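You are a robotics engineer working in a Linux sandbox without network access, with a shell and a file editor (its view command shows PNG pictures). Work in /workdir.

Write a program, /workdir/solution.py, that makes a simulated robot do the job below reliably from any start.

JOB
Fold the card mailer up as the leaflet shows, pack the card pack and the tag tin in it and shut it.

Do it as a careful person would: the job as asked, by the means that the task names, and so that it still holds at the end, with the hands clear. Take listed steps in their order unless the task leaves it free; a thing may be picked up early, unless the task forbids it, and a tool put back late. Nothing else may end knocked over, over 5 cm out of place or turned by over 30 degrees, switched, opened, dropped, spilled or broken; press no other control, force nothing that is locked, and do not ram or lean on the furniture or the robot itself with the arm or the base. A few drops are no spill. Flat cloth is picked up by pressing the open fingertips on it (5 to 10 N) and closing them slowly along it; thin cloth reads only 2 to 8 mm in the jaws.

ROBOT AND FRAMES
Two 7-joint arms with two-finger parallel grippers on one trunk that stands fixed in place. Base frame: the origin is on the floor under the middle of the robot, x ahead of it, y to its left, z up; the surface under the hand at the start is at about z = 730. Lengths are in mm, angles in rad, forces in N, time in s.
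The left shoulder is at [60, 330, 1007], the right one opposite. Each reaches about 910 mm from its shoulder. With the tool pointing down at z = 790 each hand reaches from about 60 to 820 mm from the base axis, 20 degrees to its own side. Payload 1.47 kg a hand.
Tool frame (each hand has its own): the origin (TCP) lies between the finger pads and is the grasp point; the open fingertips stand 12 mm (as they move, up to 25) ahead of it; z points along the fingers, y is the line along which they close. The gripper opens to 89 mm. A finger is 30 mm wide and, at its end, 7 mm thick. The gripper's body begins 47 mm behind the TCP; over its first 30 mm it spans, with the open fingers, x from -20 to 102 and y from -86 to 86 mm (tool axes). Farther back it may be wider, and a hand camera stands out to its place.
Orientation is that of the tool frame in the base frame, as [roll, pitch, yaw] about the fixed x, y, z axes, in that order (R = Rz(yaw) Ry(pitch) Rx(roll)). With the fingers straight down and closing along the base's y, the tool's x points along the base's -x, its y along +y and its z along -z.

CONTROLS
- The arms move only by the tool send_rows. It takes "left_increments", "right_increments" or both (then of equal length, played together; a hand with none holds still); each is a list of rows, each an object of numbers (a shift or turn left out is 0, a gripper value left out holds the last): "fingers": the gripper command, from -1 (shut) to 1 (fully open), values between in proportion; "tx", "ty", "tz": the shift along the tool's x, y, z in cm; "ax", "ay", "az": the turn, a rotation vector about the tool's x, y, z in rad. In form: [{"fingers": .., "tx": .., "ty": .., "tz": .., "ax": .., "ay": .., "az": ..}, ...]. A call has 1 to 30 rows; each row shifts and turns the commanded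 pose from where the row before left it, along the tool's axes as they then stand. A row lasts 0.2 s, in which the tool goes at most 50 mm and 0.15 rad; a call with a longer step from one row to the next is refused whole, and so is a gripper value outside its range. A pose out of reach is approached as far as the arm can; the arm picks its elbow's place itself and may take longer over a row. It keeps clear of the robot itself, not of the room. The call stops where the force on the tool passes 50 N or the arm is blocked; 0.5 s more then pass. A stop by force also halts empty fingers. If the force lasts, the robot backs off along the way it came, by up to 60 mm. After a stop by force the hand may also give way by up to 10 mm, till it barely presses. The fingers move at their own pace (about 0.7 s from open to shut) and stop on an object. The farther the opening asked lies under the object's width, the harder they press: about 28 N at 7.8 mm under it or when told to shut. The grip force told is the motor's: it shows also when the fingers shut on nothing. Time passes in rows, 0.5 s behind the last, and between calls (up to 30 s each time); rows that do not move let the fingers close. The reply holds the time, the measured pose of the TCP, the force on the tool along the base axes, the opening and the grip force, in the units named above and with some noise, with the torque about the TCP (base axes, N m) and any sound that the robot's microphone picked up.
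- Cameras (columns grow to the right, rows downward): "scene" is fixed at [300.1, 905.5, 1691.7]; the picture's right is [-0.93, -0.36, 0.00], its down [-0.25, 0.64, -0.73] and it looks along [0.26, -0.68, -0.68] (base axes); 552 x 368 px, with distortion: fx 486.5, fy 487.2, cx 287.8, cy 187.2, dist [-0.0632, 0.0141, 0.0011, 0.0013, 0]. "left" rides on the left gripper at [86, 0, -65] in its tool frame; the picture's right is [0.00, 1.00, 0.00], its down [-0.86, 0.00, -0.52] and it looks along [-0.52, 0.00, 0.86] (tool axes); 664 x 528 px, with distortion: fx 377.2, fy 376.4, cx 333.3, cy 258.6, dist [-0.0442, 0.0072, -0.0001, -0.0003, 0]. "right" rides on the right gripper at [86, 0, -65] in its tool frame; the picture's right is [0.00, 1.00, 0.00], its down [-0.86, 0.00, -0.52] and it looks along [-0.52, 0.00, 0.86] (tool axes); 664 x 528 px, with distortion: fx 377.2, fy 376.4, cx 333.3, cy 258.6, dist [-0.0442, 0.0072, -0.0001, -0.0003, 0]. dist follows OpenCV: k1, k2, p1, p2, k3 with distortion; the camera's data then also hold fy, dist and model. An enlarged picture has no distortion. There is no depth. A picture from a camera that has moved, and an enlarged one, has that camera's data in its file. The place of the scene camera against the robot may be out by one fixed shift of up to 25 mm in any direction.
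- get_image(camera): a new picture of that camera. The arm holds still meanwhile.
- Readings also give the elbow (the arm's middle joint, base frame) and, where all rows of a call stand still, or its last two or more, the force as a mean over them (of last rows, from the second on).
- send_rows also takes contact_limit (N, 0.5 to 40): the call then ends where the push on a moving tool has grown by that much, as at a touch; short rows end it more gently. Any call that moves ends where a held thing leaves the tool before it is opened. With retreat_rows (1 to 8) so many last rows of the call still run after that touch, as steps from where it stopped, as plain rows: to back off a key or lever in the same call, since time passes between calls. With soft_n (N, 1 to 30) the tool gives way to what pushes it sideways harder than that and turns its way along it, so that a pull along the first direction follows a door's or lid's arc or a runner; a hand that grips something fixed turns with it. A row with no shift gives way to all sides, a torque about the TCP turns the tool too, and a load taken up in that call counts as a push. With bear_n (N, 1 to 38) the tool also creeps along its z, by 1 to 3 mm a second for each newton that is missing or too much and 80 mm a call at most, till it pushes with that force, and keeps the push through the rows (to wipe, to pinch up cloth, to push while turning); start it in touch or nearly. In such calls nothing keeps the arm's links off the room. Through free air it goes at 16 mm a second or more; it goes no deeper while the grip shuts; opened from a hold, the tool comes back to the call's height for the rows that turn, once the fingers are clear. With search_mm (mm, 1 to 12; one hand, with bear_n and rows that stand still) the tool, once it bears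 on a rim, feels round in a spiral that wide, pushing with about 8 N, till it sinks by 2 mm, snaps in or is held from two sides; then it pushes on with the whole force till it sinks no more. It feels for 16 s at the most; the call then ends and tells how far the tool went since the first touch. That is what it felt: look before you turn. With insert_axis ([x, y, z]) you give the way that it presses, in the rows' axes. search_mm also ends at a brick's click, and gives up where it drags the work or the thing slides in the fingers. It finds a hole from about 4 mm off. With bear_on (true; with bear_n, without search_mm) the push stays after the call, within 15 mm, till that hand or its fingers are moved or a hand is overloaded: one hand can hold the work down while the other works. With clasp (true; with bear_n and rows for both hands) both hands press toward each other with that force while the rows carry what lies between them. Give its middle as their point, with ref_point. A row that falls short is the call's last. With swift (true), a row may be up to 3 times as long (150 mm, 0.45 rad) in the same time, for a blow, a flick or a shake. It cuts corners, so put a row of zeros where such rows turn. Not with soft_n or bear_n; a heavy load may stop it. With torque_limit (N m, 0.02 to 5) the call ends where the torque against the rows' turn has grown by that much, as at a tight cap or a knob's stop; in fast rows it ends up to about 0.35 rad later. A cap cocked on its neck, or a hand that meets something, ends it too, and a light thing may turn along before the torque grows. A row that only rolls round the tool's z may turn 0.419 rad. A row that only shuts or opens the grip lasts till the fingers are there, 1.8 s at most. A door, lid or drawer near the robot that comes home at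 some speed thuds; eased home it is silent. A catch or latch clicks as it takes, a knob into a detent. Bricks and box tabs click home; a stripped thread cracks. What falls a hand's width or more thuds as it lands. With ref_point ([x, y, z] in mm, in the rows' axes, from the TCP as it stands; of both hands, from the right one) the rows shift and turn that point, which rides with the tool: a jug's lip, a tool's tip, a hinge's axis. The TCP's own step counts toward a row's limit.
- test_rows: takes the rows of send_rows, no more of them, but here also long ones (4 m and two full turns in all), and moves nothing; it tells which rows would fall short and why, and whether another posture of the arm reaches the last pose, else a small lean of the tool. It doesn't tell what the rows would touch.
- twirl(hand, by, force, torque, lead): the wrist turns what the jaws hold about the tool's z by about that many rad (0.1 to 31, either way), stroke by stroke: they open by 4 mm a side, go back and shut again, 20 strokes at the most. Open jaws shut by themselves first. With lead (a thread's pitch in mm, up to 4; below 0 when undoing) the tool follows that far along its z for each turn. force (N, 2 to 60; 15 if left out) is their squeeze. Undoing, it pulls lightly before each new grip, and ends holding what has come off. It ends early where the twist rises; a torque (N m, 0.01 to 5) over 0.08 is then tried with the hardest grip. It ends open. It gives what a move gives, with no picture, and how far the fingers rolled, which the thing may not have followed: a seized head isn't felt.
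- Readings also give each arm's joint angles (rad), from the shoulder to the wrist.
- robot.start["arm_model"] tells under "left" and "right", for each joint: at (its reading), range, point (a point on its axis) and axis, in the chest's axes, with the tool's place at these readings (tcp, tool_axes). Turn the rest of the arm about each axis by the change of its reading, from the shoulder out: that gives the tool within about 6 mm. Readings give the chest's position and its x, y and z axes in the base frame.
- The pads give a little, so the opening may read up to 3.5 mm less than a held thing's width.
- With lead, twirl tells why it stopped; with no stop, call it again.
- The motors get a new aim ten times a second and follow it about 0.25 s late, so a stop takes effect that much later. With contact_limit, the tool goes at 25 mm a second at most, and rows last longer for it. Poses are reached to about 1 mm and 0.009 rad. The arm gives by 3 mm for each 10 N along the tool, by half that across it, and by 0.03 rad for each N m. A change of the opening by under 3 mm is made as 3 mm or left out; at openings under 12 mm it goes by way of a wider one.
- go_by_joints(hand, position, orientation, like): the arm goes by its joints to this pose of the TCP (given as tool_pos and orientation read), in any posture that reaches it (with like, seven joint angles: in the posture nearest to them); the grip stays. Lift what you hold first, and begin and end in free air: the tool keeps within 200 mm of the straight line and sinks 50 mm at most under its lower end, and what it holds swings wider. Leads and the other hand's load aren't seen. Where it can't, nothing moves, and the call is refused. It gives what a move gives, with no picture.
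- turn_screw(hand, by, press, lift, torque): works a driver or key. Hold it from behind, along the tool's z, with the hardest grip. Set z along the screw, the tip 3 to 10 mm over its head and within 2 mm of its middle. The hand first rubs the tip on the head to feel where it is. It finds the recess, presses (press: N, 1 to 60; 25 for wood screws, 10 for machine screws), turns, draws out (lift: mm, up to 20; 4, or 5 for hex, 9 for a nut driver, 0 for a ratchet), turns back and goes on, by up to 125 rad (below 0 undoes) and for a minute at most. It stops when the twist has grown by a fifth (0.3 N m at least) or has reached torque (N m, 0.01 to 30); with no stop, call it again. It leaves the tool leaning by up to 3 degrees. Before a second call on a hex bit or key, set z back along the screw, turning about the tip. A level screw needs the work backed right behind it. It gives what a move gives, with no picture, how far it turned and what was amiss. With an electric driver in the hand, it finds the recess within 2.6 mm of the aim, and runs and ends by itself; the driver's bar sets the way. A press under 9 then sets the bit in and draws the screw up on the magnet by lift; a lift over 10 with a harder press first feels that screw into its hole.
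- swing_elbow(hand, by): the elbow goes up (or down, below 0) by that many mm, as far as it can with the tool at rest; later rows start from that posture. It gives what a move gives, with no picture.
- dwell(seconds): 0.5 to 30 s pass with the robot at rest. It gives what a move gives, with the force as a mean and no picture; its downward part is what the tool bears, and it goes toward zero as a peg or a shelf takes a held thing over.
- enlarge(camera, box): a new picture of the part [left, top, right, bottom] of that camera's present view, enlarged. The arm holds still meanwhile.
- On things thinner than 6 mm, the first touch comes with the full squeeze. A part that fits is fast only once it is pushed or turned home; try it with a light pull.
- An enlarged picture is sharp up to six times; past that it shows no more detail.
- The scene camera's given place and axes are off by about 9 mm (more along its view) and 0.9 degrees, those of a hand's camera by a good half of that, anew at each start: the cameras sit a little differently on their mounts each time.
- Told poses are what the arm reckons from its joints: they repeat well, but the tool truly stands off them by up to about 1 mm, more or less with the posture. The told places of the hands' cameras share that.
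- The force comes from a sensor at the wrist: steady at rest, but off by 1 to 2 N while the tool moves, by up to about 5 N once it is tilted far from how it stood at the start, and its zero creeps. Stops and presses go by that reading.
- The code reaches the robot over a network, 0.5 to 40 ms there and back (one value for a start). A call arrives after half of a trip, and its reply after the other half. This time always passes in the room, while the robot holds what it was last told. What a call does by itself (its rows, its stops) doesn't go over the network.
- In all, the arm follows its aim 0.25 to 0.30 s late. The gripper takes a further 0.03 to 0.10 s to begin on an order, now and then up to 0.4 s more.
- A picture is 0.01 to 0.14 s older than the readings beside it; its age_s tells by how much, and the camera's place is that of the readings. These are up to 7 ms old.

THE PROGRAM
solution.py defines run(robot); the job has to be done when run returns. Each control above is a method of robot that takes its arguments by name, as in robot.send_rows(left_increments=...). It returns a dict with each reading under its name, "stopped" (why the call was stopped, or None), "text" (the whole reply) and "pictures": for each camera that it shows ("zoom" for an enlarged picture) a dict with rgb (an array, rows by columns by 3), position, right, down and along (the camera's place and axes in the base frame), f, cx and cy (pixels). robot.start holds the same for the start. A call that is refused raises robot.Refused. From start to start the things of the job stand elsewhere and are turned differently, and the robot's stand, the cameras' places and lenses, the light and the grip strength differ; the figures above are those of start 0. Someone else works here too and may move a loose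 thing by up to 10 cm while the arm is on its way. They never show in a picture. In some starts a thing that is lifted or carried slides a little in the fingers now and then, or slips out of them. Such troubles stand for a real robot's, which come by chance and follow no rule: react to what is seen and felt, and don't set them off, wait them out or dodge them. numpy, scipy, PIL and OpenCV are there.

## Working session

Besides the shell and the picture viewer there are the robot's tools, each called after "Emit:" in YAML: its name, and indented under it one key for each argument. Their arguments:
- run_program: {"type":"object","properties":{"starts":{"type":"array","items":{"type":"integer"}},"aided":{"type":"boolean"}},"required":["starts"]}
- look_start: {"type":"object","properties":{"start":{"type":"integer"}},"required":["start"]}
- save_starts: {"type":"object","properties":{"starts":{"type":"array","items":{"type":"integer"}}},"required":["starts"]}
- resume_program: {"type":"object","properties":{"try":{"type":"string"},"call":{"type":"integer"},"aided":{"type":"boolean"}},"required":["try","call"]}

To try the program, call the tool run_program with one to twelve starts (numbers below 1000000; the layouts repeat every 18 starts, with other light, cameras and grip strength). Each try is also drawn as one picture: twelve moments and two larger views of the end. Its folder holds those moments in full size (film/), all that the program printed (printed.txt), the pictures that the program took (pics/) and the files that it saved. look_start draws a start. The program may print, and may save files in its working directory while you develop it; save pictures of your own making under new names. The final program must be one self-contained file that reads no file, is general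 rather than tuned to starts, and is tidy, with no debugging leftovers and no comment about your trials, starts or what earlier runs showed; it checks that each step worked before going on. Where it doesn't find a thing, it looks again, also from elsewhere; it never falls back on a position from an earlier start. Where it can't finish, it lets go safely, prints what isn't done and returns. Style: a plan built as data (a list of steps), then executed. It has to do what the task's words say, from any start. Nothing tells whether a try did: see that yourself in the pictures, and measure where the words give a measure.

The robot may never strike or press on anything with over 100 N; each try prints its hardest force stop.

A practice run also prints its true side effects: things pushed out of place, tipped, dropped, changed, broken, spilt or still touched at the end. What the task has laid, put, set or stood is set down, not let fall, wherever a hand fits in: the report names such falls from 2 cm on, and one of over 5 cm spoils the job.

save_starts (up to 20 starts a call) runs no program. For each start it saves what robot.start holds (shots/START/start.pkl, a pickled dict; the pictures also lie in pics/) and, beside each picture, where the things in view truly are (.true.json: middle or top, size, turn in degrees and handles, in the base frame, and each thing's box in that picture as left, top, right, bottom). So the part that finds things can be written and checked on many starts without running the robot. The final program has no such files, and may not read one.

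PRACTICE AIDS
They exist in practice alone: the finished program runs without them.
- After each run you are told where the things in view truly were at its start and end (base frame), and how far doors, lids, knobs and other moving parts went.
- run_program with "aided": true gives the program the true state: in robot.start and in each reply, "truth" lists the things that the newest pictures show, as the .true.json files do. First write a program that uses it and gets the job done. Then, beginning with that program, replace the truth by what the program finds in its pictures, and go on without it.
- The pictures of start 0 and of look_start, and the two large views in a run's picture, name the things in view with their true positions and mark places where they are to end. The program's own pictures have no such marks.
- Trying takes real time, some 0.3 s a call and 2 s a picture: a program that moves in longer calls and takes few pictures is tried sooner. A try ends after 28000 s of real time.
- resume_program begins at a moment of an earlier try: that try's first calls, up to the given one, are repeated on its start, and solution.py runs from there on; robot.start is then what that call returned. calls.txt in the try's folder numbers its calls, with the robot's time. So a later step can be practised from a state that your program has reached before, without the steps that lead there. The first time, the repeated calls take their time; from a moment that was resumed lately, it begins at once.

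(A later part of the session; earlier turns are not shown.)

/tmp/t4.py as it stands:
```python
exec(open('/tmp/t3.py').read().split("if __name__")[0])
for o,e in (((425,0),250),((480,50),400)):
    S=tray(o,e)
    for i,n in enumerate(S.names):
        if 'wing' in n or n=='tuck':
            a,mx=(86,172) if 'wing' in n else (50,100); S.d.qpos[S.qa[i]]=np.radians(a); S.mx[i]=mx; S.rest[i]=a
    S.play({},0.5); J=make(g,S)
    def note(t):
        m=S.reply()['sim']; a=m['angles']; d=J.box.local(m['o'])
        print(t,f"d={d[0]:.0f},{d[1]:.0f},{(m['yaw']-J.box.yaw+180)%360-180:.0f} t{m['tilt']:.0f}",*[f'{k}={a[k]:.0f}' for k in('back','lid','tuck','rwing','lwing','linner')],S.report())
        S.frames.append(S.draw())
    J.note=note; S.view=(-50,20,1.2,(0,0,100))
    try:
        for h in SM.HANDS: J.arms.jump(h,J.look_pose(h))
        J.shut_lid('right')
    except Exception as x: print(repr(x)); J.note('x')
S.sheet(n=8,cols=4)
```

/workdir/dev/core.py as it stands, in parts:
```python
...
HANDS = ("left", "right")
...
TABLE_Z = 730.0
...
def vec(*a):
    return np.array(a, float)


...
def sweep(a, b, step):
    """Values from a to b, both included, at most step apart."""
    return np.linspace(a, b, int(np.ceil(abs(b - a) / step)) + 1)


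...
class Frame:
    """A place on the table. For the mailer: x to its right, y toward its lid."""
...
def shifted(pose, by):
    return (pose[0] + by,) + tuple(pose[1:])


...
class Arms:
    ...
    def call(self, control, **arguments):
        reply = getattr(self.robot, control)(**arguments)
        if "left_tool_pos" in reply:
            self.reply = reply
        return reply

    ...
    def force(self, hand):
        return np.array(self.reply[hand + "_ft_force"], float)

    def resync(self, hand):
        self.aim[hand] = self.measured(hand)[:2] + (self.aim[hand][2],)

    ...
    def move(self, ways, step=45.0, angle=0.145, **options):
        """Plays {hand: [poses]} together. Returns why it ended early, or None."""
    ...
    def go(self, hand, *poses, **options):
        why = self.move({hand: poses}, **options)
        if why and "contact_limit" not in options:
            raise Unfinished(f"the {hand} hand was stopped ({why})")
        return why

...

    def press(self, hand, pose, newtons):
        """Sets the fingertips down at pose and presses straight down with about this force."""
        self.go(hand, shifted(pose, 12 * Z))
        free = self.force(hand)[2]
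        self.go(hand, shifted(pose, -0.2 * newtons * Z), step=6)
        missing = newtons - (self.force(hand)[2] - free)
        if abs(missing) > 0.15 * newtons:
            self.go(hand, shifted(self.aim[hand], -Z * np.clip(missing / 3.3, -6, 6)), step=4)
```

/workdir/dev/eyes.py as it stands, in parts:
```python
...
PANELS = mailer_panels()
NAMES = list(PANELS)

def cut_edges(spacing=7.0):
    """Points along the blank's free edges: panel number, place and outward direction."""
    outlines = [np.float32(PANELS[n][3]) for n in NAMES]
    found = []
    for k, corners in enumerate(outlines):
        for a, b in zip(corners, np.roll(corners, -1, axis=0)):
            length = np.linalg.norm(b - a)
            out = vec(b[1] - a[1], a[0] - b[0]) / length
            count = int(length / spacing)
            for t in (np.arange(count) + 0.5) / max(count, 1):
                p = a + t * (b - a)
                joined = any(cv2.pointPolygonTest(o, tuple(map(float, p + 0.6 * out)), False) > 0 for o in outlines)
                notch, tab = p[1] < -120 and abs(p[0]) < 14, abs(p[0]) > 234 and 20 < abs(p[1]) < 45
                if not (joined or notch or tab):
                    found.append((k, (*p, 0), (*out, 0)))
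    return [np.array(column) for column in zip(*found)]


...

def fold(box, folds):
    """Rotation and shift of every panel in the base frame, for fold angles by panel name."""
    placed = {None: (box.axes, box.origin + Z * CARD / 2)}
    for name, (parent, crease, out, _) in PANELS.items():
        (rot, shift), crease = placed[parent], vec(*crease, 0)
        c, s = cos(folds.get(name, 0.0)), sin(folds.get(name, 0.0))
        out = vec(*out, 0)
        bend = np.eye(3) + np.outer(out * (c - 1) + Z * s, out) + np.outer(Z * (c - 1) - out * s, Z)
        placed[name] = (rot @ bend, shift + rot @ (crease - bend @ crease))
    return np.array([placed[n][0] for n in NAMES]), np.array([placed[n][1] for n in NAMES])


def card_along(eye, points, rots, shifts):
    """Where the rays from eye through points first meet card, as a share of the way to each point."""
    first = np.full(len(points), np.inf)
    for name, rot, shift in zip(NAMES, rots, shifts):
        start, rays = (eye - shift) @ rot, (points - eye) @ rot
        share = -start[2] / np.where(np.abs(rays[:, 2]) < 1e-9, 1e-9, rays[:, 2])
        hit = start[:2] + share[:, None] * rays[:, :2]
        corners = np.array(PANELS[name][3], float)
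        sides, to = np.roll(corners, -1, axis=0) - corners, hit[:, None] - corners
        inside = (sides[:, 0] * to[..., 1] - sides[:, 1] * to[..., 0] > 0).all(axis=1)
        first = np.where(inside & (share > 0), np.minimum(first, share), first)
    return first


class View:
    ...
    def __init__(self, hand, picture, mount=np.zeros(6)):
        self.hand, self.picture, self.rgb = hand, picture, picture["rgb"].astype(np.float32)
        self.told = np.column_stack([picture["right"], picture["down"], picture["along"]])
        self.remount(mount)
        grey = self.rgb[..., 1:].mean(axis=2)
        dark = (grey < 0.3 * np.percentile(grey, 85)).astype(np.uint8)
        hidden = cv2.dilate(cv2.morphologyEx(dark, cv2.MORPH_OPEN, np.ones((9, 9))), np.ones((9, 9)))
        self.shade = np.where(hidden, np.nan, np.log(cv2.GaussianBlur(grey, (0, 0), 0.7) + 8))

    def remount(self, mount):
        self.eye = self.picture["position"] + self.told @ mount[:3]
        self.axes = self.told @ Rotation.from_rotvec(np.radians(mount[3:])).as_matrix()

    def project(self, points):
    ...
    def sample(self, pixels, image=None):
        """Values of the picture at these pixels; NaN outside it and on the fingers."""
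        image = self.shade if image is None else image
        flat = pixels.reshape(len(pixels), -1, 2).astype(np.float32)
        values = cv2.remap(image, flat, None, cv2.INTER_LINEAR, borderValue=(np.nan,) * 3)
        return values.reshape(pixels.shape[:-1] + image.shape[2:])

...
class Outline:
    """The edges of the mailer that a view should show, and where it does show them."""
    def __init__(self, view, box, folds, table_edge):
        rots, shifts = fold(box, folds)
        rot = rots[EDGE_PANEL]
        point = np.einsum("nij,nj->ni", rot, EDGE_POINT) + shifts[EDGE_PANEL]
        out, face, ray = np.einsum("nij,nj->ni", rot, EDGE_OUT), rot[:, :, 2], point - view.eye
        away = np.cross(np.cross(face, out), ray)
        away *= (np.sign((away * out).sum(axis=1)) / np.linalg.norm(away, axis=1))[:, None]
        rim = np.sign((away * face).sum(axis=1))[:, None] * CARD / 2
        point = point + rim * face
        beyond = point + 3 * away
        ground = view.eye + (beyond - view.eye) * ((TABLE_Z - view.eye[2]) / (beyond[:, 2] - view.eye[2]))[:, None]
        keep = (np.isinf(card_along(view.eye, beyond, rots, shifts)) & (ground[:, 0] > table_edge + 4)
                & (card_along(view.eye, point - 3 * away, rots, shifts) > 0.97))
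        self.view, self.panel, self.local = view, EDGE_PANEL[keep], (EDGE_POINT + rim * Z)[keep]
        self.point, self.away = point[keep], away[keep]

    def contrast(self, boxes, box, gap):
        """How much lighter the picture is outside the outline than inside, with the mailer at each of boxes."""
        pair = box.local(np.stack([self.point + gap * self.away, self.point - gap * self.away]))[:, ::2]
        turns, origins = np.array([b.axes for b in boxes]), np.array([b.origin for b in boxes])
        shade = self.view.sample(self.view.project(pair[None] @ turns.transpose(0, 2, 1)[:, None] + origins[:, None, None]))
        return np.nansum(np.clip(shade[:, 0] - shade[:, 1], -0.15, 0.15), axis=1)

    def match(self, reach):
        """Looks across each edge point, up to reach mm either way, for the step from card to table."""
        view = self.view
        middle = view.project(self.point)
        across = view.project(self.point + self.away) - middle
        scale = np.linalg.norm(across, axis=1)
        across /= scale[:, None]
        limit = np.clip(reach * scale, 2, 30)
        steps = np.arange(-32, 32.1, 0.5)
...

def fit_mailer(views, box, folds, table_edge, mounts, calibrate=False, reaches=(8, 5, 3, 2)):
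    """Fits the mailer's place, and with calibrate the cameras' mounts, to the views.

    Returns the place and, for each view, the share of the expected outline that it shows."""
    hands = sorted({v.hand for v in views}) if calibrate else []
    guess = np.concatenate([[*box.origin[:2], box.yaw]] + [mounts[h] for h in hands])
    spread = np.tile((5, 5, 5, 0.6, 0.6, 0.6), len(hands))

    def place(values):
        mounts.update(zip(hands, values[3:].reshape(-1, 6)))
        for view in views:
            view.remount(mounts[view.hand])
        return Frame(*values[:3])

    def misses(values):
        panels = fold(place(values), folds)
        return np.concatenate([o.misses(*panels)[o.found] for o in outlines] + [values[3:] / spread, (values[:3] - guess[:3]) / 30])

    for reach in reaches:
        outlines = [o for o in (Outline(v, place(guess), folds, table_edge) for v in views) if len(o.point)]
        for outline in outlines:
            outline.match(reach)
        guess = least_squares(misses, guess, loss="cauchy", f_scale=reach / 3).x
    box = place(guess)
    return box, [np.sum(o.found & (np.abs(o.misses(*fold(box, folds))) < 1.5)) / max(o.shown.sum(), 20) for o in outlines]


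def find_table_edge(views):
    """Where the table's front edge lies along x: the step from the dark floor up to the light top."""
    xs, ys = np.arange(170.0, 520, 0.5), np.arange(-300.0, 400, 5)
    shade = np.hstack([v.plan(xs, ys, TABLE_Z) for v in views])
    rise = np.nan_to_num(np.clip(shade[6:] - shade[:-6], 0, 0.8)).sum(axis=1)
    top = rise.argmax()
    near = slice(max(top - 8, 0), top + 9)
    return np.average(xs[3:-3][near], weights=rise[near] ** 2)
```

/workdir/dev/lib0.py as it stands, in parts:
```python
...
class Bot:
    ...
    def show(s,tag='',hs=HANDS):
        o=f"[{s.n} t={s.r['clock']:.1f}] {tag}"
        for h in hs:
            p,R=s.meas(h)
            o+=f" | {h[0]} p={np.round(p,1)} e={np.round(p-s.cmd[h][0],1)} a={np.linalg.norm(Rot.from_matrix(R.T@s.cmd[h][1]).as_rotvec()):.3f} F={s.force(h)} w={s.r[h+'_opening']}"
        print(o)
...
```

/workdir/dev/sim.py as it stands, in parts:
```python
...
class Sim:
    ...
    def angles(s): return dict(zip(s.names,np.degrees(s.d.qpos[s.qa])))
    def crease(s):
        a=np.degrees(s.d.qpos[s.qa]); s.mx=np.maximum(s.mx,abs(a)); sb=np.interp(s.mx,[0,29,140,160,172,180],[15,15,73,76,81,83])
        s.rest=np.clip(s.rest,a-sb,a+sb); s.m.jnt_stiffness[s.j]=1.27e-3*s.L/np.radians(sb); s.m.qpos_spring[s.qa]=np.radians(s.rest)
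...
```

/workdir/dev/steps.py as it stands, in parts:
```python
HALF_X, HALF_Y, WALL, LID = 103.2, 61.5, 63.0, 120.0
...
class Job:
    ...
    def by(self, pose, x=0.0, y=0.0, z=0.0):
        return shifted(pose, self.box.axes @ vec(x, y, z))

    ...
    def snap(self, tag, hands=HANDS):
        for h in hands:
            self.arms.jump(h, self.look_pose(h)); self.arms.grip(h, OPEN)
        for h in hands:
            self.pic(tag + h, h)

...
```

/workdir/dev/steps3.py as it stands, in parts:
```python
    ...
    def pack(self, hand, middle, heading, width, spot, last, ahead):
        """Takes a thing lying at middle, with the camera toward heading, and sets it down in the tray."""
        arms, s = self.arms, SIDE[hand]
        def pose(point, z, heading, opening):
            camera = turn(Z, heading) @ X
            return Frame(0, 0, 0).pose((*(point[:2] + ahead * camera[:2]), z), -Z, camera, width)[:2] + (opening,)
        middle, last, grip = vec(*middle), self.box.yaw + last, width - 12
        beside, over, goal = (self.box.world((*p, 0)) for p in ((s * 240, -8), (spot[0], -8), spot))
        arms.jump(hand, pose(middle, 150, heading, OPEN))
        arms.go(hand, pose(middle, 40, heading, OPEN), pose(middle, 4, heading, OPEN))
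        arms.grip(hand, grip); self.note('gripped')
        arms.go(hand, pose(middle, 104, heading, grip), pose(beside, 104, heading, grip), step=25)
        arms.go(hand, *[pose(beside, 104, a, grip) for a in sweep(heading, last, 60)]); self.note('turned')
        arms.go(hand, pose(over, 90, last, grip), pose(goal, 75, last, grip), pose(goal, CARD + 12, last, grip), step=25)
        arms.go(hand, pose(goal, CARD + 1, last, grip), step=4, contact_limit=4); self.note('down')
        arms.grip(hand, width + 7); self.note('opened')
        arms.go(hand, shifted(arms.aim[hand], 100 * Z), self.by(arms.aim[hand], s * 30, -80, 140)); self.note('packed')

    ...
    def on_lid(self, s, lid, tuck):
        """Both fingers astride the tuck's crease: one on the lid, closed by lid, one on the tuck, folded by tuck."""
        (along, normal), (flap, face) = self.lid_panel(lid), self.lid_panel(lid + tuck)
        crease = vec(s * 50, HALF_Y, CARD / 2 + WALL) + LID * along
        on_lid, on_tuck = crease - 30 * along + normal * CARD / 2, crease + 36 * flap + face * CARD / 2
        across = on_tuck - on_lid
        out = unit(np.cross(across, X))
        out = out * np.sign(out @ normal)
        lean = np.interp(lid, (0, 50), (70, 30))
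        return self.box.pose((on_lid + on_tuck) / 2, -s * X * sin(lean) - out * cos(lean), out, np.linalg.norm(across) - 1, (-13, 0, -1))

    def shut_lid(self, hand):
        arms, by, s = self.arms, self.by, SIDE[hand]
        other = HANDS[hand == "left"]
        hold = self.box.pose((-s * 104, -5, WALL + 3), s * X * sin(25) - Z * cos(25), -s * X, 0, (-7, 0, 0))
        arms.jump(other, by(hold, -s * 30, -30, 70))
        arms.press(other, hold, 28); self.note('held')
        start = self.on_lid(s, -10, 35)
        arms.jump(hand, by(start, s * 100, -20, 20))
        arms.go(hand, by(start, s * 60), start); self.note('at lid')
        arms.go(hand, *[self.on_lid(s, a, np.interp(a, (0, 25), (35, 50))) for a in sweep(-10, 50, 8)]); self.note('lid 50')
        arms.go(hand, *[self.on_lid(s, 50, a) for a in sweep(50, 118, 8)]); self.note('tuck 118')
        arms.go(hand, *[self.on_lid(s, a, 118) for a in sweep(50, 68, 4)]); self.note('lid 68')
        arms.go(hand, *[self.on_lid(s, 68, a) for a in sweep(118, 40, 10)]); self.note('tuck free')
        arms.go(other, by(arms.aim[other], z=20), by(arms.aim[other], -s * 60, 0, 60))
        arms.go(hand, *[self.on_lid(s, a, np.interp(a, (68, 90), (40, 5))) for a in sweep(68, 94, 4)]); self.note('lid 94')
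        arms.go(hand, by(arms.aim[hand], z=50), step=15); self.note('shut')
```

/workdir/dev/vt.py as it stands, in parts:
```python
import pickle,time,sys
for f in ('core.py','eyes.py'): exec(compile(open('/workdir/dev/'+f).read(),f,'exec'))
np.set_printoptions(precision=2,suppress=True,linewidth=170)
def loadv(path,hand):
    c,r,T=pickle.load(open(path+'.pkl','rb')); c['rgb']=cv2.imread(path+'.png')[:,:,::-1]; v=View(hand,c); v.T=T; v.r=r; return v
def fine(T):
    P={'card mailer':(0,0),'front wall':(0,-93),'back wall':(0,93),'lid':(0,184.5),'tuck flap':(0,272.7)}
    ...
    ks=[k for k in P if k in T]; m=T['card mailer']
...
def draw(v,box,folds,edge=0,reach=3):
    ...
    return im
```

Emit:
resume_program:
  try: "027_start3"
  call: 193
  aided: true

```text
start 3: the program ran to its end; ended at 507 s after 85 calls; force stops 0; side effects: none; picture: runs/028_start3/film.png
truly, at the start (base frame, mm): card mailer middle [460.0, 53.0, 731.0], turned -94.0 degrees; card pack middle [536.0, 424.0, 739.0], turned -73.0 degrees; card mailer inside top [464.0, 53.0, 733.0], turned -94.0 degrees; tag tin middle [560.0, -211.0, 739.0], turned -87.0 degrees; card mailer left front ear middle [378.0, 187.0, 731.0], turned to -0.0 degrees (shut 90.0, open 0.0); card mailer left wall top middle [473.0, 222.0, 731.0], turned to 0.0 degrees (shut 90.0, open 0.0); card mailer left outer wall middle [470.0, 187.0, 731.0], turned to 0.0 degrees (shut 90.0, open 0.0); card mailer left inner wall middle [475.0, 256.0, 731.0], turned to 0.0 degrees (shut 90.0, open 0.0); card mailer right wall top middle [447.0, -117.0, 731.0], turned to 0.0 degrees (shut 90.0, open 0.0); card mailer right outer wall middle [449.0, -82.0, 731.0], turned to 0.0 degrees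 (shut 90.0, open 0.0); card mailer right back ear middle [541.0, -81.0, 731.0], turned to 0.0 degrees (shut 90.0, open 0.0); card mailer right inner wall middle [444.0, -151.0, 731.0], turned to 0.0 degrees (shut 90.0, open 0.0); card mailer right front ear middle [359.0, -67.0, 731.0], turned to -0.0 degrees (shut 90.0, open 0.0); card mailer left back ear middle [561.0, 173.0, 731.0], turned to 0.0 degrees (shut 90.0, open 0.0); card mailer front wall middle [367.0, 60.0, 731.0], turned to 0.0 degrees (shut 90.0, open 0.0); card mailer right lid wing middle [636.0, -76.0, 731.0], turned to 0.0 degrees (shut 90.0, open 0.0)
truly, at the end (base frame, mm): card mailer middle [477.0, 48.0, 731.0], turned -91.0 degrees; card pack middle [467.0, 73.0, 742.0], turned -2.0 degrees; tag tin middle [443.0, 6.0, 742.0], turned 90.0 degrees; card mailer tuck flap middle [419.0, 49.0, 869.0], turned to 48.3 degrees (shut 90.0, open 0.0); card mailer right lid wing middle [474.0, -45.0, 816.0], turned to 88.9 degrees (shut 90.0, open 0.0); card mailer left lid wing middle [478.0, 139.0, 816.0], turned to 90.9 degrees (shut 90.0, open 0.0); card mailer lid middle [492.0, 47.0, 834.0], turned to 48.6 degrees (shut 90.0, open 0.0); card mailer right wall top middle [475.0, -52.0, 795.0], turned to 81.2 degrees (shut 90.0, open 0.0); card mailer left wall top middle [479.0, 148.0, 795.0], turned to 83.7 degrees (shut 90.0, open 0.0); card mailer right front ear middle [441.0, -51.0, 761.0], turned to 89.6 degrees (shut 90.0, open 0.0); card mailer left front ear middle [446.0, 149.0, 761.0], turned to 89.6 degrees (shut 90.0, open 0.0); card mailer right inner wall middle [475.0, -49.0, 765.0], turned to 98.1 degrees (shut 90.0, open 0.0); card mailer right outer wall middle [475.0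, -56.0, 763.0], turned to 89.6 degrees (shut 90.0, open 0.0); card mailer left inner wall middle [479.0, 144.0, 764.0], turned to 95.6 degrees (shut 90.0, open 0.0); card mailer front wall middle [416.0, 49.0, 763.0], turned to 90.7 degrees (shut 90.0, open 0.0); card mailer left outer wall middle [479.0, 151.0, 763.0], turned to 89.6 degrees (shut 90.0, open 0.0)
truly, parts that move: card mailer left front ear turns from 90 (shut) to 0 (open) degrees: -0 at the start, -0 to 90 on the way, 89.6 at the end; card mailer left wall top turns from 90 (shut) to 0 (open) degrees: 0 at the start, -0.6 to 99.4 on the way, 83.7 at the end; card mailer left outer wall turns from 90 (shut) to 0 (open) degrees: 0 at the start, 0 to 90.4 on the way, 89.6 at the end; card mailer left inner wall turns from 90 (shut) to 0 (open) degrees: 0 at the start, 0 to 110.6 on the way, 95.6 at the end; card mailer right wall top turns from 90 (shut) to 0 (open) degrees: 0 at the start, -0.7 to 96.4 on the way, 81.2 at the end; card mailer right outer wall turns from 90 (shut) to 0 (open) degrees: 0 at the start, 0 to 90.4 on the way, 89.6 at the end; card mailer right back ear turns from 90 (shut) to 0 (open) degrees: 0 at the start, 0 to 90.3 on the way, 89.6 at the end; card mailer right inner wall turns from 90 (shut) to 0 (open) degrees: 0 at the start, 0 to 105.4 on the way, 98.1 at the end
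0 0 d=0,0,0 lfe=90 liw=98 low=90 lwt=82 rfe=90 riw=98 rlw=9 row=90 rwt=81  
{'name': 'card pack', 'centre': [536.0, 424.0, 739.0], 'size': [96.0, 54.0, 18.0], 'yaw': -73.0, 'tilt': 0, 'foot_top_z': [730.0, 748.0]}
5 gripped d=0,0,0 fw=90 lbe=90   lw53.1
8 turned d=0,0,0 bw=89  lJ7! lw53.1
10 down d=0,0,0    lw53.1
11 opened d=0,0,0   
12 packed d=0,0,0   
16 gripped d=0,0,0 rbe=90   rw51.9
18 turned d=0,0,0    rw51.9
20 down d=0,0,0    rw51.6
21 opened d=0,0,0   
22 packed d=0,0,0   
[(array([-26.,   6.,  12.]), 2.0), (array([42., -0., 12.]), 93.0)]
31 pinched d=1,-1,0    lw2.7
34 has tuck d=1,-1,0    lw2.7 rw2.7
35 tuck d=2,1,0 l=3 tf=101 l4,2,1 r-3,-1,0  lw2.7 rw3.3
38 tuck rel d=1,-1,0 l=-0 tf=51   lw2.7
40 wing 90 d=-2,0,0 rlw=70 l-3,-1,2 r4,1,0  lw3.3
41 wing d=-3,1,1 rlw=172 l-4,-0,1 r5,1,1  lw3.3
42 wing rel d=1,-1,0 rlw=89   lw2.7
50 look d=1,-1,0   
53 pinched d=0,0,0    rw2.7
55 wing 90 d=3,1,0 llw=70 l-3,1,1 r4,-0,0  rw3.3
56 wing d=3,1,-1 llw=172 l-4,2,2 r4,-1,1  rw3.3
57 wing rel d=0,0,0 llw=91   rw2.7
65 look d=0,0,0   
69 held d=0,0,0  l-3,-5,18 
71 at lid d=0,0,0 liw=96 lwt=83 l-3,-4,18 
72 lid 50 d=1,-1,-1 l=48 tf=56 l-2,-3,17 r1,3,1 
STOP stopped in row 10 (right hand): the held thing left the tool; the commanded pose is now the measured one
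74 tuck 118 d=1,7,2 l=52 tf=109 l-1,1,3 r1,-1,3 
75 lid 68 d=0,11,3 l=61 tf=103 l-1,1,2 r1,0,21  rw41.1
76 tuck free d=2,12,3 l=70 tf=60  
78 lid 94 d=2,11,3 l=87 tf=43 r-1,4,15 
79 shut d=2,10,2 l=66 tf=48  
85 end d=5,-3,-3 bw=91 l=49  
[(array([-20., -12.,  12.]), -2.0), (array([ 46., -39.,  12.]), 90.0)]
```

```bash
cd /workdir; python3 - <<'E'
p='dev/core.py'; s=open(p).read()
a=s.index("    def press(")
s=s[:a]+'''    def press(self, hand, pose, newtons):
        """Sets the fingertips down at pose and presses straight down with about this force."""
        self.go(hand, shifted(pose, 12 * Z))
        free = self.force(hand)[2]
        self.go(hand, shifted(pose, -0.15 * newtons * Z), step=6)
        for _ in range(4):
            missing = newtons - (self.force(hand)[2] - free)
            if abs(missing) < 0.12 * newtons:
                return
            self.go(hand, shifted(self.aim[hand], -Z * np.clip(missing / 3.3, -4, 4)), step=4)

    def bear_down(self, hand, pose, newtons):
        """The same, and the push stays whatever stops the other hand."""
        self.press(hand, pose, newtons)
        down = self.aim[hand][1].T @ -Z
        self.call("send_rows", **{hand + "_increments": [{}] * 3}, bear_n=newtons, bear_on=True, insert_axis=down.tolist())
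'''
open(p,'w').write(s)
p='dev/steps3.py'; s=open(p).read()
s=s.replace("arms.press(other, hold, 28)","arms.bear_down(other, hold, 28)")
s=s.replace("sweep(-10, 50, 8)]); self.note('lid 50')","sweep(-10, 40, 8)]); self.note('lid 40')")
s=s.replace("self.on_lid(s, 50, a) for a in sweep(50, 118, 8)","self.on_lid(s, np.interp(a, (50, 118), (40, 54)), a) for a in sweep(50, 118, 8)").replace("sweep(50, 68, 4)","sweep(54, 68, 4)")
s=s.replace("        arms.go(other, by(arms.aim[other], z=20), by(arms.aim[other], -s * 60, 0, 60))","        arms.resync(other)\n        arms.go(other, by(arms.aim[other], z=20), by(arms.aim[other], -s * 60, 0, 60))")
s=s.replace("by(arms.aim[hand], z=50), step=15)","by(arms.aim[hand], z=20), by(arms.aim[hand], z=130), step=15)")
s=s.replace("sweep(heading, last, 60)","sweep(heading, last - s * 45, 60)")
open(p,'w').write(s)
E
dev/mk <<'E'
J.edge=300; J.tlook(); J.note('0'); J.done=True
J.shut_lid('right'); A.call('dwell',seconds=5); J.note('rest'); J.snap('L'); J.note('end')
E
```

```text
(no output)
```

Emit:
resume_program:
  try: "028_start3"
  call: 258
  aided: true

```text
start 3: the program ran to its end; ended at 513 s after 25 calls; force stops 0; side effects: none; picture: runs/029_start3/film.png
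truly, at the start (base frame, mm): card mailer middle [460.0, 53.0, 731.0], turned -94.0 degrees; card pack middle [536.0, 424.0, 739.0], turned -73.0 degrees; card mailer inside top [464.0, 53.0, 733.0], turned -94.0 degrees; tag tin middle [560.0, -211.0, 739.0], turned -87.0 degrees; card mailer left front ear middle [378.0, 187.0, 731.0], turned to -0.0 degrees (shut 90.0, open 0.0); card mailer left wall top middle [473.0, 222.0, 731.0], turned to 0.0 degrees (shut 90.0, open 0.0); card mailer left outer wall middle [470.0, 187.0, 731.0], turned to 0.0 degrees (shut 90.0, open 0.0); card mailer left inner wall middle [475.0, 256.0, 731.0], turned to 0.0 degrees (shut 90.0, open 0.0); card mailer right wall top middle [447.0, -117.0, 731.0], turned to 0.0 degrees (shut 90.0, open 0.0); card mailer right outer wall middle [449.0, -82.0, 731.0], turned to 0.0 degrees (shut 90.0, open 0.0); card mailer right back ear middle [541.0, -81.0, 731.0], turned to 0.0 degrees (shut 90.0, open 0.0); card mailer right inner wall middle [444.0, -151.0, 731.0], turned to 0.0 degrees (shut 90.0, open 0.0); card mailer right front ear middle [359.0, -67.0, 731.0], turned to -0.0 degrees (shut 90.0, open 0.0); card mailer left back ear middle [561.0, 173.0, 731.0], turned to 0.0 degrees (shut 90.0, open 0.0); card mailer front wall middle [367.0, 60.0, 731.0], turned to 0.0 degrees (shut 90.0, open 0.0); card mailer right lid wing middle [636.0, -76.0, 731.0], turned to 0.0 degrees (shut 90.0, open 0.0)
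truly, at the end (base frame, mm): card mailer left wall top middle [482.0, 150.0, 795.0], turned to 83.5 degrees (shut 90.0, open 0.0); card mailer right wall top middle [498.0, -50.0, 795.0], turned to 81.1 degrees (shut 90.0, open 0.0); card mailer left front ear middle [448.0, 147.0, 762.0], turned to 89.5 degrees (shut 90.0, open 0.0); card mailer lid middle [491.0, 50.0, 792.0], turned to 91.4 degrees (shut 90.0, open 0.0); card mailer left lid wing middle [483.0, 142.0, 769.0], turned to 90.2 degrees (shut 90.0, open 0.0); card mailer right lid wing middle [498.0, -42.0, 769.0], turned to 89.1 degrees (shut 90.0, open 0.0); card mailer front wall middle [428.0, 45.0, 763.0], turned to 89.5 degrees (shut 90.0, open 0.0); card mailer left inner wall middle [482.0, 146.0, 764.0], turned to 95.8 degrees (shut 90.0, open 0.0); card mailer left outer wall middle [482.0, 153.0, 763.0], turned to 89.6 degrees (shut 90.0, open 0.0); card mailer tuck flap middle [431.0, 45.0, 762.0], turned to 88.2 degrees (shut 90.0, open 0.0); card mailer right inner wall middle [498.0, -46.0, 765.0], turned to 98.2 degrees (shut 90.0, open 0.0); card mailer right outer wall middle [498.0, -53.0, 763.0], turned to 89.6 degrees (shut 90.0, open 0.0); card mailer back wall middle [551.0, 55.0, 763.0], turned to 90.8 degrees (shut 90.0, open 0.0)
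truly, parts that move: card mailer left front ear turns from 90 (shut) to 0 (open) degrees: -0 at the start, -0 to 90 on the way, 89.5 at the end; card mailer left wall top turns from 90 (shut) to 0 (open) degrees: 0 at the start, 0 to 83.5 on the way, 83.5 at the end; card mailer left outer wall turns from 90 (shut) to 0 (open) degrees: 0 at the start, 0 to 90.4 on the way, 89.6 at the end; card mailer left inner wall turns from 90 (shut) to 0 (open) degrees: 0 at the start, 0 to 97.7 on the way, 95.8 at the end; card mailer right wall top turns from 90 (shut) to 0 (open) degrees: 0 at the start, 0 to 81.3 on the way, 81.1 at the end; card mailer right outer wall turns from 90 (shut) to 0 (open) degrees: 0 at the start, 0 to 89.6 on the way, 89.6 at the end; card mailer right back ear turns from 90 (shut) to 0 (open) degrees: 0 at the start, 0 to 0 on the way, 0 at the end; card mailer right inner wall turns from 90 (shut) to 0 (open) degrees: 0 at the start, 0 to 98.2 on the way, 98.2 at the end
0 0 d=0,0,0 lfe=90 liw=96 llw=90 low=90 lwt=83 rfe=90 riw=98 rlw=89 row=90 rwt=81 tf=51  
8 held d=0,0,0 bw=90 fw=90 l-6,-9,28 
10 at lid d=0,0,0  l-5,-8,28 
11 lid 40 d=1,-0,0 l=38 tf=52 l-5,-8,27 r1,3,1 
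STOP stopped in row 10 (right hand): the held thing left the tool; the commanded pose is now the measured one
13 tuck 118 d=3,8,3 l=58 tf=102 l-3,-3,28 r2,-4,3 
14 lid 68 d=3,8,3 l=71 l-3,-3,28 r2,-3,2 
15 tuck free d=3,8,3 l=75 l-3,-3,28 
17 lid 94 d=3,8,3 l=91 tf=88 r1,1,9 
18 shut d=3,8,3   
19 rest d=3,8,3   
25 end d=3,8,3
```

```bash
cd /workdir; python3 - <<'E'
p='dev/core.py'; s=open(p).read()
a=s.index("        free = self.force(hand)[2]"); b=s.index("    def bear_down")
s=s[:a]+'''        wanted = self.force(hand) + newtons * Z
        self.go(hand, shifted(pose, -0.15 * newtons * Z), step=6)
        for _ in range(6):
            excess = self.force(hand) - wanted
            if np.linalg.norm(excess) < 0.1 * newtons:
                return
            self.go(hand, shifted(self.aim[hand], np.clip(excess / (5, 5, 3.3), -4, 4)), step=4)

'''+s[b:]
open(p,'w').write(s)
p='dev/steps3.py'; s=open(p).read()
s=s.replace("-s * X, 0, (-7, 0, 0))","-s * X, 64, (-7, 0, 0))").replace("hold, 28)","hold, 34)")
s=s.replace("vec(s * 50, HALF_Y","vec(s * np.interp(lid, (0, 40), (50, -10)), HALF_Y").replace("lean = np.interp(lid, (0, 50), (70, 30))","lean = np.interp(lid, (0, 36), (70, 32))")
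open(p,'w').write(s)
E
dev/mk <<'E'
J.edge=300; J.tlook(); J.note('0'); J.done=True
J.shut_lid('right'); A.call('dwell',seconds=5); J.note('rest'); J.snap('L'); J.note('end')
E
dev/r /tmp/t4.py 2>&1 | tail -1 | cut -c1-200
```

```text
x d=0,0,0 t0 back=90 lid=0 tuck=50 rwing=86 lwing=86 linner=90 L_plate>ltop:28 L_pad>ltop:2 !! l.J7=4 r.J7=3 l.J4=7
```

Emit:
resume_program:
  try: "028_start3"
  call: 258
  aided: true

```text
start 3: the program ran to its end; ended at 478 s after 11 calls; force stops 0; side effects: none; picture: runs/030_start3/film.png
truly, at the start (base frame, mm): card mailer middle [460.0, 53.0, 731.0], turned -94.0 degrees; card pack middle [536.0, 424.0, 739.0], turned -73.0 degrees; card mailer inside top [464.0, 53.0, 733.0], turned -94.0 degrees; tag tin middle [560.0, -211.0, 739.0], turned -87.0 degrees; card mailer left front ear middle [378.0, 187.0, 731.0], turned to -0.0 degrees (shut 90.0, open 0.0); card mailer left wall top middle [473.0, 222.0, 731.0], turned to 0.0 degrees (shut 90.0, open 0.0); card mailer left outer wall middle [470.0, 187.0, 731.0], turned to 0.0 degrees (shut 90.0, open 0.0); card mailer left inner wall middle [475.0, 256.0, 731.0], turned to 0.0 degrees (shut 90.0, open 0.0); card mailer right wall top middle [447.0, -117.0, 731.0], turned to 0.0 degrees (shut 90.0, open 0.0); card mailer right outer wall middle [449.0, -82.0, 731.0], turned to 0.0 degrees (shut 90.0, open 0.0); card mailer right back ear middle [541.0, -81.0, 731.0], turned to 0.0 degrees (shut 90.0, open 0.0); card mailer right inner wall middle [444.0, -151.0, 731.0], turned to 0.0 degrees (shut 90.0, open 0.0); card mailer right front ear middle [359.0, -67.0, 731.0], turned to -0.0 degrees (shut 90.0, open 0.0); card mailer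 left back ear middle [561.0, 173.0, 731.0], turned to 0.0 degrees (shut 90.0, open 0.0); card mailer front wall middle [367.0, 60.0, 731.0], turned to 0.0 degrees (shut 90.0, open 0.0); card mailer right lid wing middle [636.0, -76.0, 731.0], turned to 0.0 degrees (shut 90.0, open 0.0)
truly, at the end (base frame, mm): card mailer middle [481.0, 45.0, 731.0], turned -88.0 degrees; card pack middle [486.0, 72.0, 742.0], turned 2.0 degrees; card mailer inside top [485.0, 45.0, 733.0], turned -88.0 degrees; tag tin middle [482.0, 4.0, 742.0], turned 94.0 degrees; card mailer left outer wall middle [478.0, 148.0, 763.0], turned to 89.6 degrees (shut 90.0, open 0.0); card mailer left wall top middle [478.0, 145.0, 795.0], turned to 83.4 degrees (shut 90.0, open 0.0); card mailer left inner wall middle [478.0, 141.0, 764.0], turned to 95.9 degrees (shut 90.0, open 0.0); card mailer left front ear middle [444.0, 144.0, 762.0], turned to 89.5 degrees (shut 90.0, open 0.0); card mailer left lid wing middle [517.0, 138.0, 856.0], turned to 90.2 degrees (shut 90.0, open 0.0); card mailer front wall middle [420.0, 43.0, 763.0], turned to 89.8 degrees (shut 90.0, open 0.0); card mailer back wall middle [543.0, 47.0, 763.0], turned to 90.2 degrees (shut 90.0, open 0.0); card mailer lid middle [543.0, 47.0, 854.0], turned to -0.4 degrees (shut 90.0, open 0.0); card mailer tuck flap middle [521.0, 46.0, 932.0], turned to 50.6 degrees (shut 90.0, open 0.0); card mailer right lid wing middle [522.0, -47.0, 856.0], turned to 88.6 degrees (shut 90.0, open 0.0); card mailer right inner wall middle [484.0, -52.0, 765.0], turned to 98.1 degrees (shut 90.0, open 0.0); card mailer right wall top middle [484.0, -55.0, 795.0], turned to 81.2 degrees (shut 90.0, open 0.0)
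truly, parts that move: card mailer left front ear turns from 90 (shut) to 0 (open) degrees: -0 at the start, -0 to 90 on the way, 89.5 at the end; card mailer left wall top turns from 90 (shut) to 0 (open) degrees: 0 at the start, 0 to 83.4 on the way, 83.4 at the end; card mailer left outer wall turns from 90 (shut) to 0 (open) degrees: 0 at the start, 0 to 90.4 on the way, 89.6 at the end; card mailer left inner wall turns from 90 (shut) to 0 (open) degrees: 0 at the start, 0 to 96.1 on the way, 95.9 at the end; card mailer right wall top turns from 90 (shut) to 0 (open) degrees: 0 at the start, 0 to 81.2 on the way, 81.2 at the end; card mailer right outer wall turns from 90 (shut) to 0 (open) degrees: 0 at the start, 0 to 89.6 on the way, 89.6 at the end; card mailer right back ear turns from 90 (shut) to 0 (open) degrees: 0 at the start, 0 to 0 on the way, 0 at the end; card mailer right inner wall turns from 90 (shut) to 0 (open) degrees: 0 at the start, 0 to 98.1 on the way, 98.1 at the end
0 0 d=0,0,0 lfe=90 liw=96 llw=90 low=90 lwt=83 rfe=90 riw=98 rlw=89 row=90 rwt=81 tf=51  
10 held d=0,0,0 bw=90 fw=90 l-5,-1,28  lw70.5
STOP stopped (left hand): the held thing left the tool; the commanded pose is now the measured one
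UNFINISHED the right hand was stopped (stopped (left hand): the held thing left the tool; the commanded pose is now the measured one)
11 x d=8,-1,0  r2,2,-3
```

```bash
cd /workdir; python3 - <<'E'
p='dev/core.py'; s=open(p).read()
s=s.replace("""        down = self.aim[hand][1].T @ -Z
        self.call("send_rows", **{hand + "_increments": [{}] * 3}, bear_n=newtons, bear_on=True, insert_axis=down.tolist())
""","""        self.move({hand: [self.aim[hand]] * 3}, bear_n=-newtons * pose[1][2, 2], bear_on=True)
""")
open(p,'w').write(s)
p='dev/steps3.py'; s=open(p).read()
s=s.replace("-s * X, 64, (-7, 0, 0))","-s * X, 0, (-7, 0, 0))")
a=s.index("        arms.go(hand, *[self.on_lid(s, a, np.interp(a, (0, 25)"); b=s.index("        arms.go(hand, *[self.on_lid(s, 68, a)")
s=s[:a]+'''        arms.go(hand, *[self.on_lid(s, a, np.interp(a, (0, 25), (35, 44))) for a in sweep(-10, 36, 8)]); self.note('lid 36')
        for a in sweep(44, 118, 25)[:-1]:
            arms.go(hand, *[self.on_lid(s, np.interp(b, (44, 118), (36, 54)), b) for b in sweep(a, a + 74 / 3, 9)]); self.note('tuck')
        arms.go(hand, *[self.on_lid(s, a, 118) for a in sweep(54, 68, 4)]); self.note('lid 68')
'''+s[b:]
open(p,'w').write(s)
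E
dev/mk <<'E'
J.edge=300; J.tlook(); J.note('0'); J.done=True
J.shut_lid('right'); A.call('dwell',seconds=5); J.note('rest'); J.snap('L'); J.note('end')
E
```

```text
(no output)
```

Emit:
resume_program:
  try: "028_start3"
  call: 258
  aided: true

```text
start 3: the program ran to its end; ended at 519 s after 29 calls; force stops 0; side effects: none; picture: runs/031_start3/film.png
truly, at the start (base frame, mm): card mailer middle [460.0, 53.0, 731.0], turned -94.0 degrees; card pack middle [536.0, 424.0, 739.0], turned -73.0 degrees; card mailer inside top [464.0, 53.0, 733.0], turned -94.0 degrees; tag tin middle [560.0, -211.0, 739.0], turned -87.0 degrees; card mailer left front ear middle [378.0, 187.0, 731.0], turned to -0.0 degrees (shut 90.0, open 0.0); card mailer left wall top middle [473.0, 222.0, 731.0], turned to 0.0 degrees (shut 90.0, open 0.0); card mailer left outer wall middle [470.0, 187.0, 731.0], turned to 0.0 degrees (shut 90.0, open 0.0); card mailer left inner wall middle [475.0, 256.0, 731.0], turned to 0.0 degrees (shut 90.0, open 0.0); card mailer right wall top middle [447.0, -117.0, 731.0], turned to 0.0 degrees (shut 90.0, open 0.0); card mailer right outer wall middle [449.0, -82.0, 731.0], turned to 0.0 degrees (shut 90.0, open 0.0); card mailer right back ear middle [541.0, -81.0, 731.0], turned to 0.0 degrees (shut 90.0, open 0.0); card mailer right inner wall middle [444.0, -151.0, 731.0], turned to 0.0 degrees (shut 90.0, open 0.0); card mailer right front ear middle [359.0, -67.0, 731.0], turned to -0.0 degrees (shut 90.0, open 0.0); card mailer left back ear middle [561.0, 173.0, 731.0], turned to 0.0 degrees (shut 90.0, open 0.0); card mailer front wall middle [367.0, 60.0, 731.0], turned to 0.0 degrees (shut 90.0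, open 0.0); card mailer right lid wing middle [636.0, -76.0, 731.0], turned to 0.0 degrees (shut 90.0, open 0.0)
truly, at the end (base frame, mm): card mailer middle [479.0, 51.0, 731.0], turned -87.0 degrees; card mailer right wall top middle [484.0, -49.0, 795.0], turned to 81.1 degrees (shut 90.0, open 0.0); card mailer left wall top middle [475.0, 151.0, 795.0], turned to 83.5 degrees (shut 90.0, open 0.0); card mailer left front ear middle [440.0, 150.0, 762.0], turned to 89.5 degrees (shut 90.0, open 0.0); card mailer lid middle [480.0, 51.0, 792.0], turned to 91.0 degrees (shut 90.0, open 0.0); card mailer right lid wing middle [484.0, -41.0, 769.0], turned to 89.1 degrees (shut 90.0, open 0.0); card mailer left lid wing middle [475.0, 143.0, 769.0], turned to 90.2 degrees (shut 90.0, open 0.0); card mailer right inner wall middle [484.0, -45.0, 765.0], turned to 98.2 degrees (shut 90.0, open 0.0); card mailer left inner wall middle [475.0, 148.0, 764.0], turned to 95.8 degrees (shut 90.0, open 0.0); card mailer right outer wall middle [484.0, -52.0, 763.0], turned to 89.6 degrees (shut 90.0, open 0.0); card mailer left outer wall middle [474.0, 155.0, 763.0], turned to 89.6 degrees (shut 90.0, open 0.0); card mailer front wall middle [417.0, 48.0, 763.0], turned to 89.2 degrees (shut 90.0, open 0.0); card mailer tuck flap middle [420.0, 49.0, 762.0], turned to 88.6 degrees (shut 90.0, open 0.0); card mailer back wall middle [540.0, 54.0, 763.0], turned to 91.2 degrees (shut 90.0, open 0.0)
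truly, parts that move: card mailer left front ear turns from 90 (shut) to 0 (open) degrees: -0 at the start, -0 to 90 on the way, 89.5 at the end; card mailer left wall top turns from 90 (shut) to 0 (open) degrees: 0 at the start, 0 to 83.5 on the way, 83.5 at the end; card mailer left outer wall turns from 90 (shut) to 0 (open) degrees: 0 at the start, 0 to 90.4 on the way, 89.6 at the end; card mailer left inner wall turns from 90 (shut) to 0 (open) degrees: 0 at the start, 0 to 96.1 on the way, 95.8 at the end; card mailer right wall top turns from 90 (shut) to 0 (open) degrees: 0 at the start, 0 to 81.2 on the way, 81.1 at the end; card mailer right outer wall turns from 90 (shut) to 0 (open) degrees: 0 at the start, 0 to 89.6 on the way, 89.6 at the end; card mailer right back ear turns from 90 (shut) to 0 (open) degrees: 0 at the start, 0 to 0 on the way, 0 at the end; card mailer right inner wall turns from 90 (shut) to 0 (open) degrees: 0 at the start, 0 to 98.2 on the way, 98.2 at the end
0 0 d=0,0,0 lfe=90 liw=96 llw=90 low=90 lwt=83 rfe=90 riw=98 rlw=89 row=90 rwt=81 tf=51  
10 held d=0,0,0 bw=90 fw=90 l-1,-2,33 
12 at lid d=0,0,0  l-2,-2,31 
13 lid 36 d=0,0,0 l=34 l-4,-1,31 r1,3,1 
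14 tuck d=0,0,0 l=42 tf=67 l-4,-1,32 
15 tuck d=0,0,0 l=49 tf=90 l-4,-1,31 r-0,-2,4 
STOP stopped in row 4 (right hand): the held thing left the tool; the commanded pose is now the measured one
17 tuck d=0,0,0 l=55 tf=117 l-4,-0,31 r0,-3,3 rJ7!
18 lid 68 d=1,-0,0 l=67 tf=119 l-4,-0,31 r1,-2,3 
19 tuck free d=1,-0,0 tf=104 l-4,-0,31 r2,1,2 
21 lid 94 d=2,-3,1 l=91 tf=89 r0,1,9 
22 shut d=2,-3,1   
23 rest d=2,-3,1   
29 end d=2,-3,1
```

```bash
cd /workdir; python3 - <<'E'
p='dev/eyes.py'; s=open(p).read()
a=s.index("def cut_edges"); b=s.index("def fold(")
s=s[:a]+'''def edge_points(spacing=7.0):
    """Points round every panel: its number, place, outward direction and whether the edge is cut or a crease."""
    outlines = {n: np.float32(PANELS[n][3]) for n in NAMES}
    found = []
    for k, (name, corners) in enumerate(outlines.items()):
        for a, b in zip(corners, np.roll(corners, -1, axis=0)):
            length = np.linalg.norm(b - a)
            out = vec(b[1] - a[1], a[0] - b[0]) / length
            count = int(length / spacing)
            for t in (np.arange(count) + 0.5) / max(count, 1):
                p = a + t * (b - a)
                joined = [n for n, o in outlines.items() if cv2.pointPolygonTest(o, tuple(map(float, p + 0.6 * out)), False) > 0]
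                notch, tab = p[1] < -120 and abs(p[0]) < 14, abs(p[0]) > 234 and 20 < abs(p[1]) < 45
                if joined in ([], [PANELS[name][0]]) and not (notch or tab):
                    found.append((k, (*p, 0), (*out, 0), not joined))
    return [np.array(column) for column in zip(*found)]


EDGE_PANEL, EDGE_POINT, EDGE_OUT, EDGE_CUT = edge_points()


'''+s[b:]
a=s.index("        beyond = point + 3 * away"); b=s.index("    def contrast(")
s=s[:a]+'''        beyond = point + 3 * away
        ground = view.eye + (beyond - view.eye) * ((TABLE_Z - view.eye[2]) / (beyond[:, 2] - view.eye[2]))[:, None]
        behind, before = np.split(card_along(view.eye, np.vstack([beyond, point - 3 * away]), rots, shifts), 2)
        before = np.minimum(before, card_along(view.eye, point, rots, shifts, EDGE_PANEL))
        keep = np.isinf(behind) & (ground[:, 0] > table_edge + 4) & (before > 0.97)
        inner = np.isfinite(behind) & (behind > 1.03) & (before > 0.97) & EDGE_CUT
        self.view, self.panel, self.local = view, EDGE_PANEL[keep], (EDGE_POINT + rim * Z)[keep]
        self.point, self.away = point[keep], away[keep]
        self.inner = (point - rim * face)[inner] + np.arange(-4, 4.1, 1.0)[:, None, None] * away[inner]

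    def support(self):
        """How well the picture bears out these edges: card against the table, and cut edges against card."""
        view, score = self.view, 0.0
        if len(self.point):
            outside, inside = view.sample(view.project(np.stack([self.point + 3 * self.away, self.point - 3 * self.away])))
            score += np.nansum(np.clip(outside - inside, -0.05, 0.16) - 0.08)
        if self.inner.size:
            across = view.sample(view.project(self.inner), view.smooth)
            score += np.nansum(np.clip(np.abs(across[1:] - across[:-1]).sum(axis=0), 0, 0.5) - 0.25) * 0.32
        return score

'''+s[b:]
s=s.replace("def card_along(eye, points, rots, shifts):","def card_along(eye, points, rots, shifts, own=-1):")
s=s.replace("    for name, rot, shift in zip(NAMES, rots, shifts):","    for k, (name, rot, shift) in enumerate(zip(NAMES, rots, shifts)):")
s=s.replace("first = np.where(inside & (share > 0),","first = np.where(inside & (share > 0) & (own != k),")
s=s.replace("(0, 0), 0.7) + 8))\n","(0, 0), 0.7) + 8))\n        self.smooth = cv2.GaussianBlur(self.shade, (0, 0), 0.9)\n")
a=s.index("def fit_mailer"); b=s.index("def find_table_edge")
s=s[:a]+'''def best_fold(views, box, folds, table_edge, name, angles):
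    """The angle of one crease that the views bear out best."""
    score = [sum(Outline(v, box, {**folds, name: a}, table_edge).support() for v in views) for a in angles]
    return angles[np.argmax(np.convolve(np.pad(score, 1, "edge"), (1, 2, 1), "valid"))]


def fit_mailer(views, box, folds, table_edge, mounts=None, reaches=(8, 5, 3, 2)):
    """Fits the mailer's place and its folds to the views; given mounts, it fits those of the cameras too.

    Returns the place, the folds and the share of the expected outline that the views show."""
    hands = HANDS if mounts else ()
    first = guess = np.concatenate([[*box.origin[:2], box.yaw], list(folds.values())] + [np.zeros(6) for _ in hands])
    spread = np.concatenate([[30, 30, 30], [2 if "outer" in n else 4 for n in folds]] + [(5, 5, 5, 0.6, 0.6, 0.6) for _ in hands])

    def state(values):
        for hand, mount in zip(hands, values[3 + len(folds):].reshape(-1, 6)):
            mounts[hand] = mount
        for view in views if mounts else ():
            view.remount(mounts[view.hand])
        return Frame(*values[:3]), dict(zip(folds, values[3:]))

    def misses(values):
        panels = fold(*state(values))
        return np.concatenate([o.misses(*panels)[o.found] for o in outlines] + [(values - first) / spread])

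    for reach in reaches:
        outlines = [o for o in (Outline(v, *state(guess), table_edge) for v in views) if len(o.point)]
        for outline in outlines:
            outline.match(reach)
        guess = least_squares(misses, guess, loss="cauchy", f_scale=reach / 3, xtol=1e-4, ftol=1e-4).x
    box, folds = state(guess)
    matched = sum(np.sum(o.found & (np.abs(o.misses(*fold(box, folds))) < 1.5)) for o in outlines)
    return box, folds, matched / max(sum(o.shown.sum() for o in outlines), 60)


'''+s[b:]
open(p,'w').write(s)
E
cat > /tmp/v1.py <<'E'
from vt import *
import glob
R='/workdir/runs/'
vs=[loadv(R+f'019_start3/s{k}{h}',h) for k in(0,1) for h in HANDS]
mounts={h:np.zeros(6) for h in HANDS}
b,_,sh=fit_mailer(vs,Frame(*fine(vs[0].T)),{},300,mounts,(22,14,8,5,3,2)); print(b.origin,b.yaw,sh,fine(vs[0].T),mounts)
pickle.dump(mounts,open('/tmp/m3.pkl','wb'))
for f in sorted(glob.glob(R+'02[1-9]_start3/*left.pkl')+glob.glob(R+'031_start3/*left.pkl')): print(f[len(R):-8],end=' ')
E
dev/r /tmp/v1.py
```

```text
[459.29  53.03 730.  ] -94.40582242082516 0.9623733719247467 [459.77  52.77 -94.38] {'left': array([ 3.76,  0.17,  8.84, -0.47, -0.51, -0.  ]), 'right': array([  2.48,  -1.54, -12.34,   0.45,  -0.01,   0.35])}
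021_start3/B1 022_start3/B2 022_start3/E1 022_start3/E2 024_start3/B2 024_start3/E1 024_start3/E2 024_start3/S1 027_start3/S1 027_start3/S2 028_start3/L 028_start3/P0 028_start3/P2 028_start3/W1 028_start3/W2 029_start3/L 031_start3/L 
```

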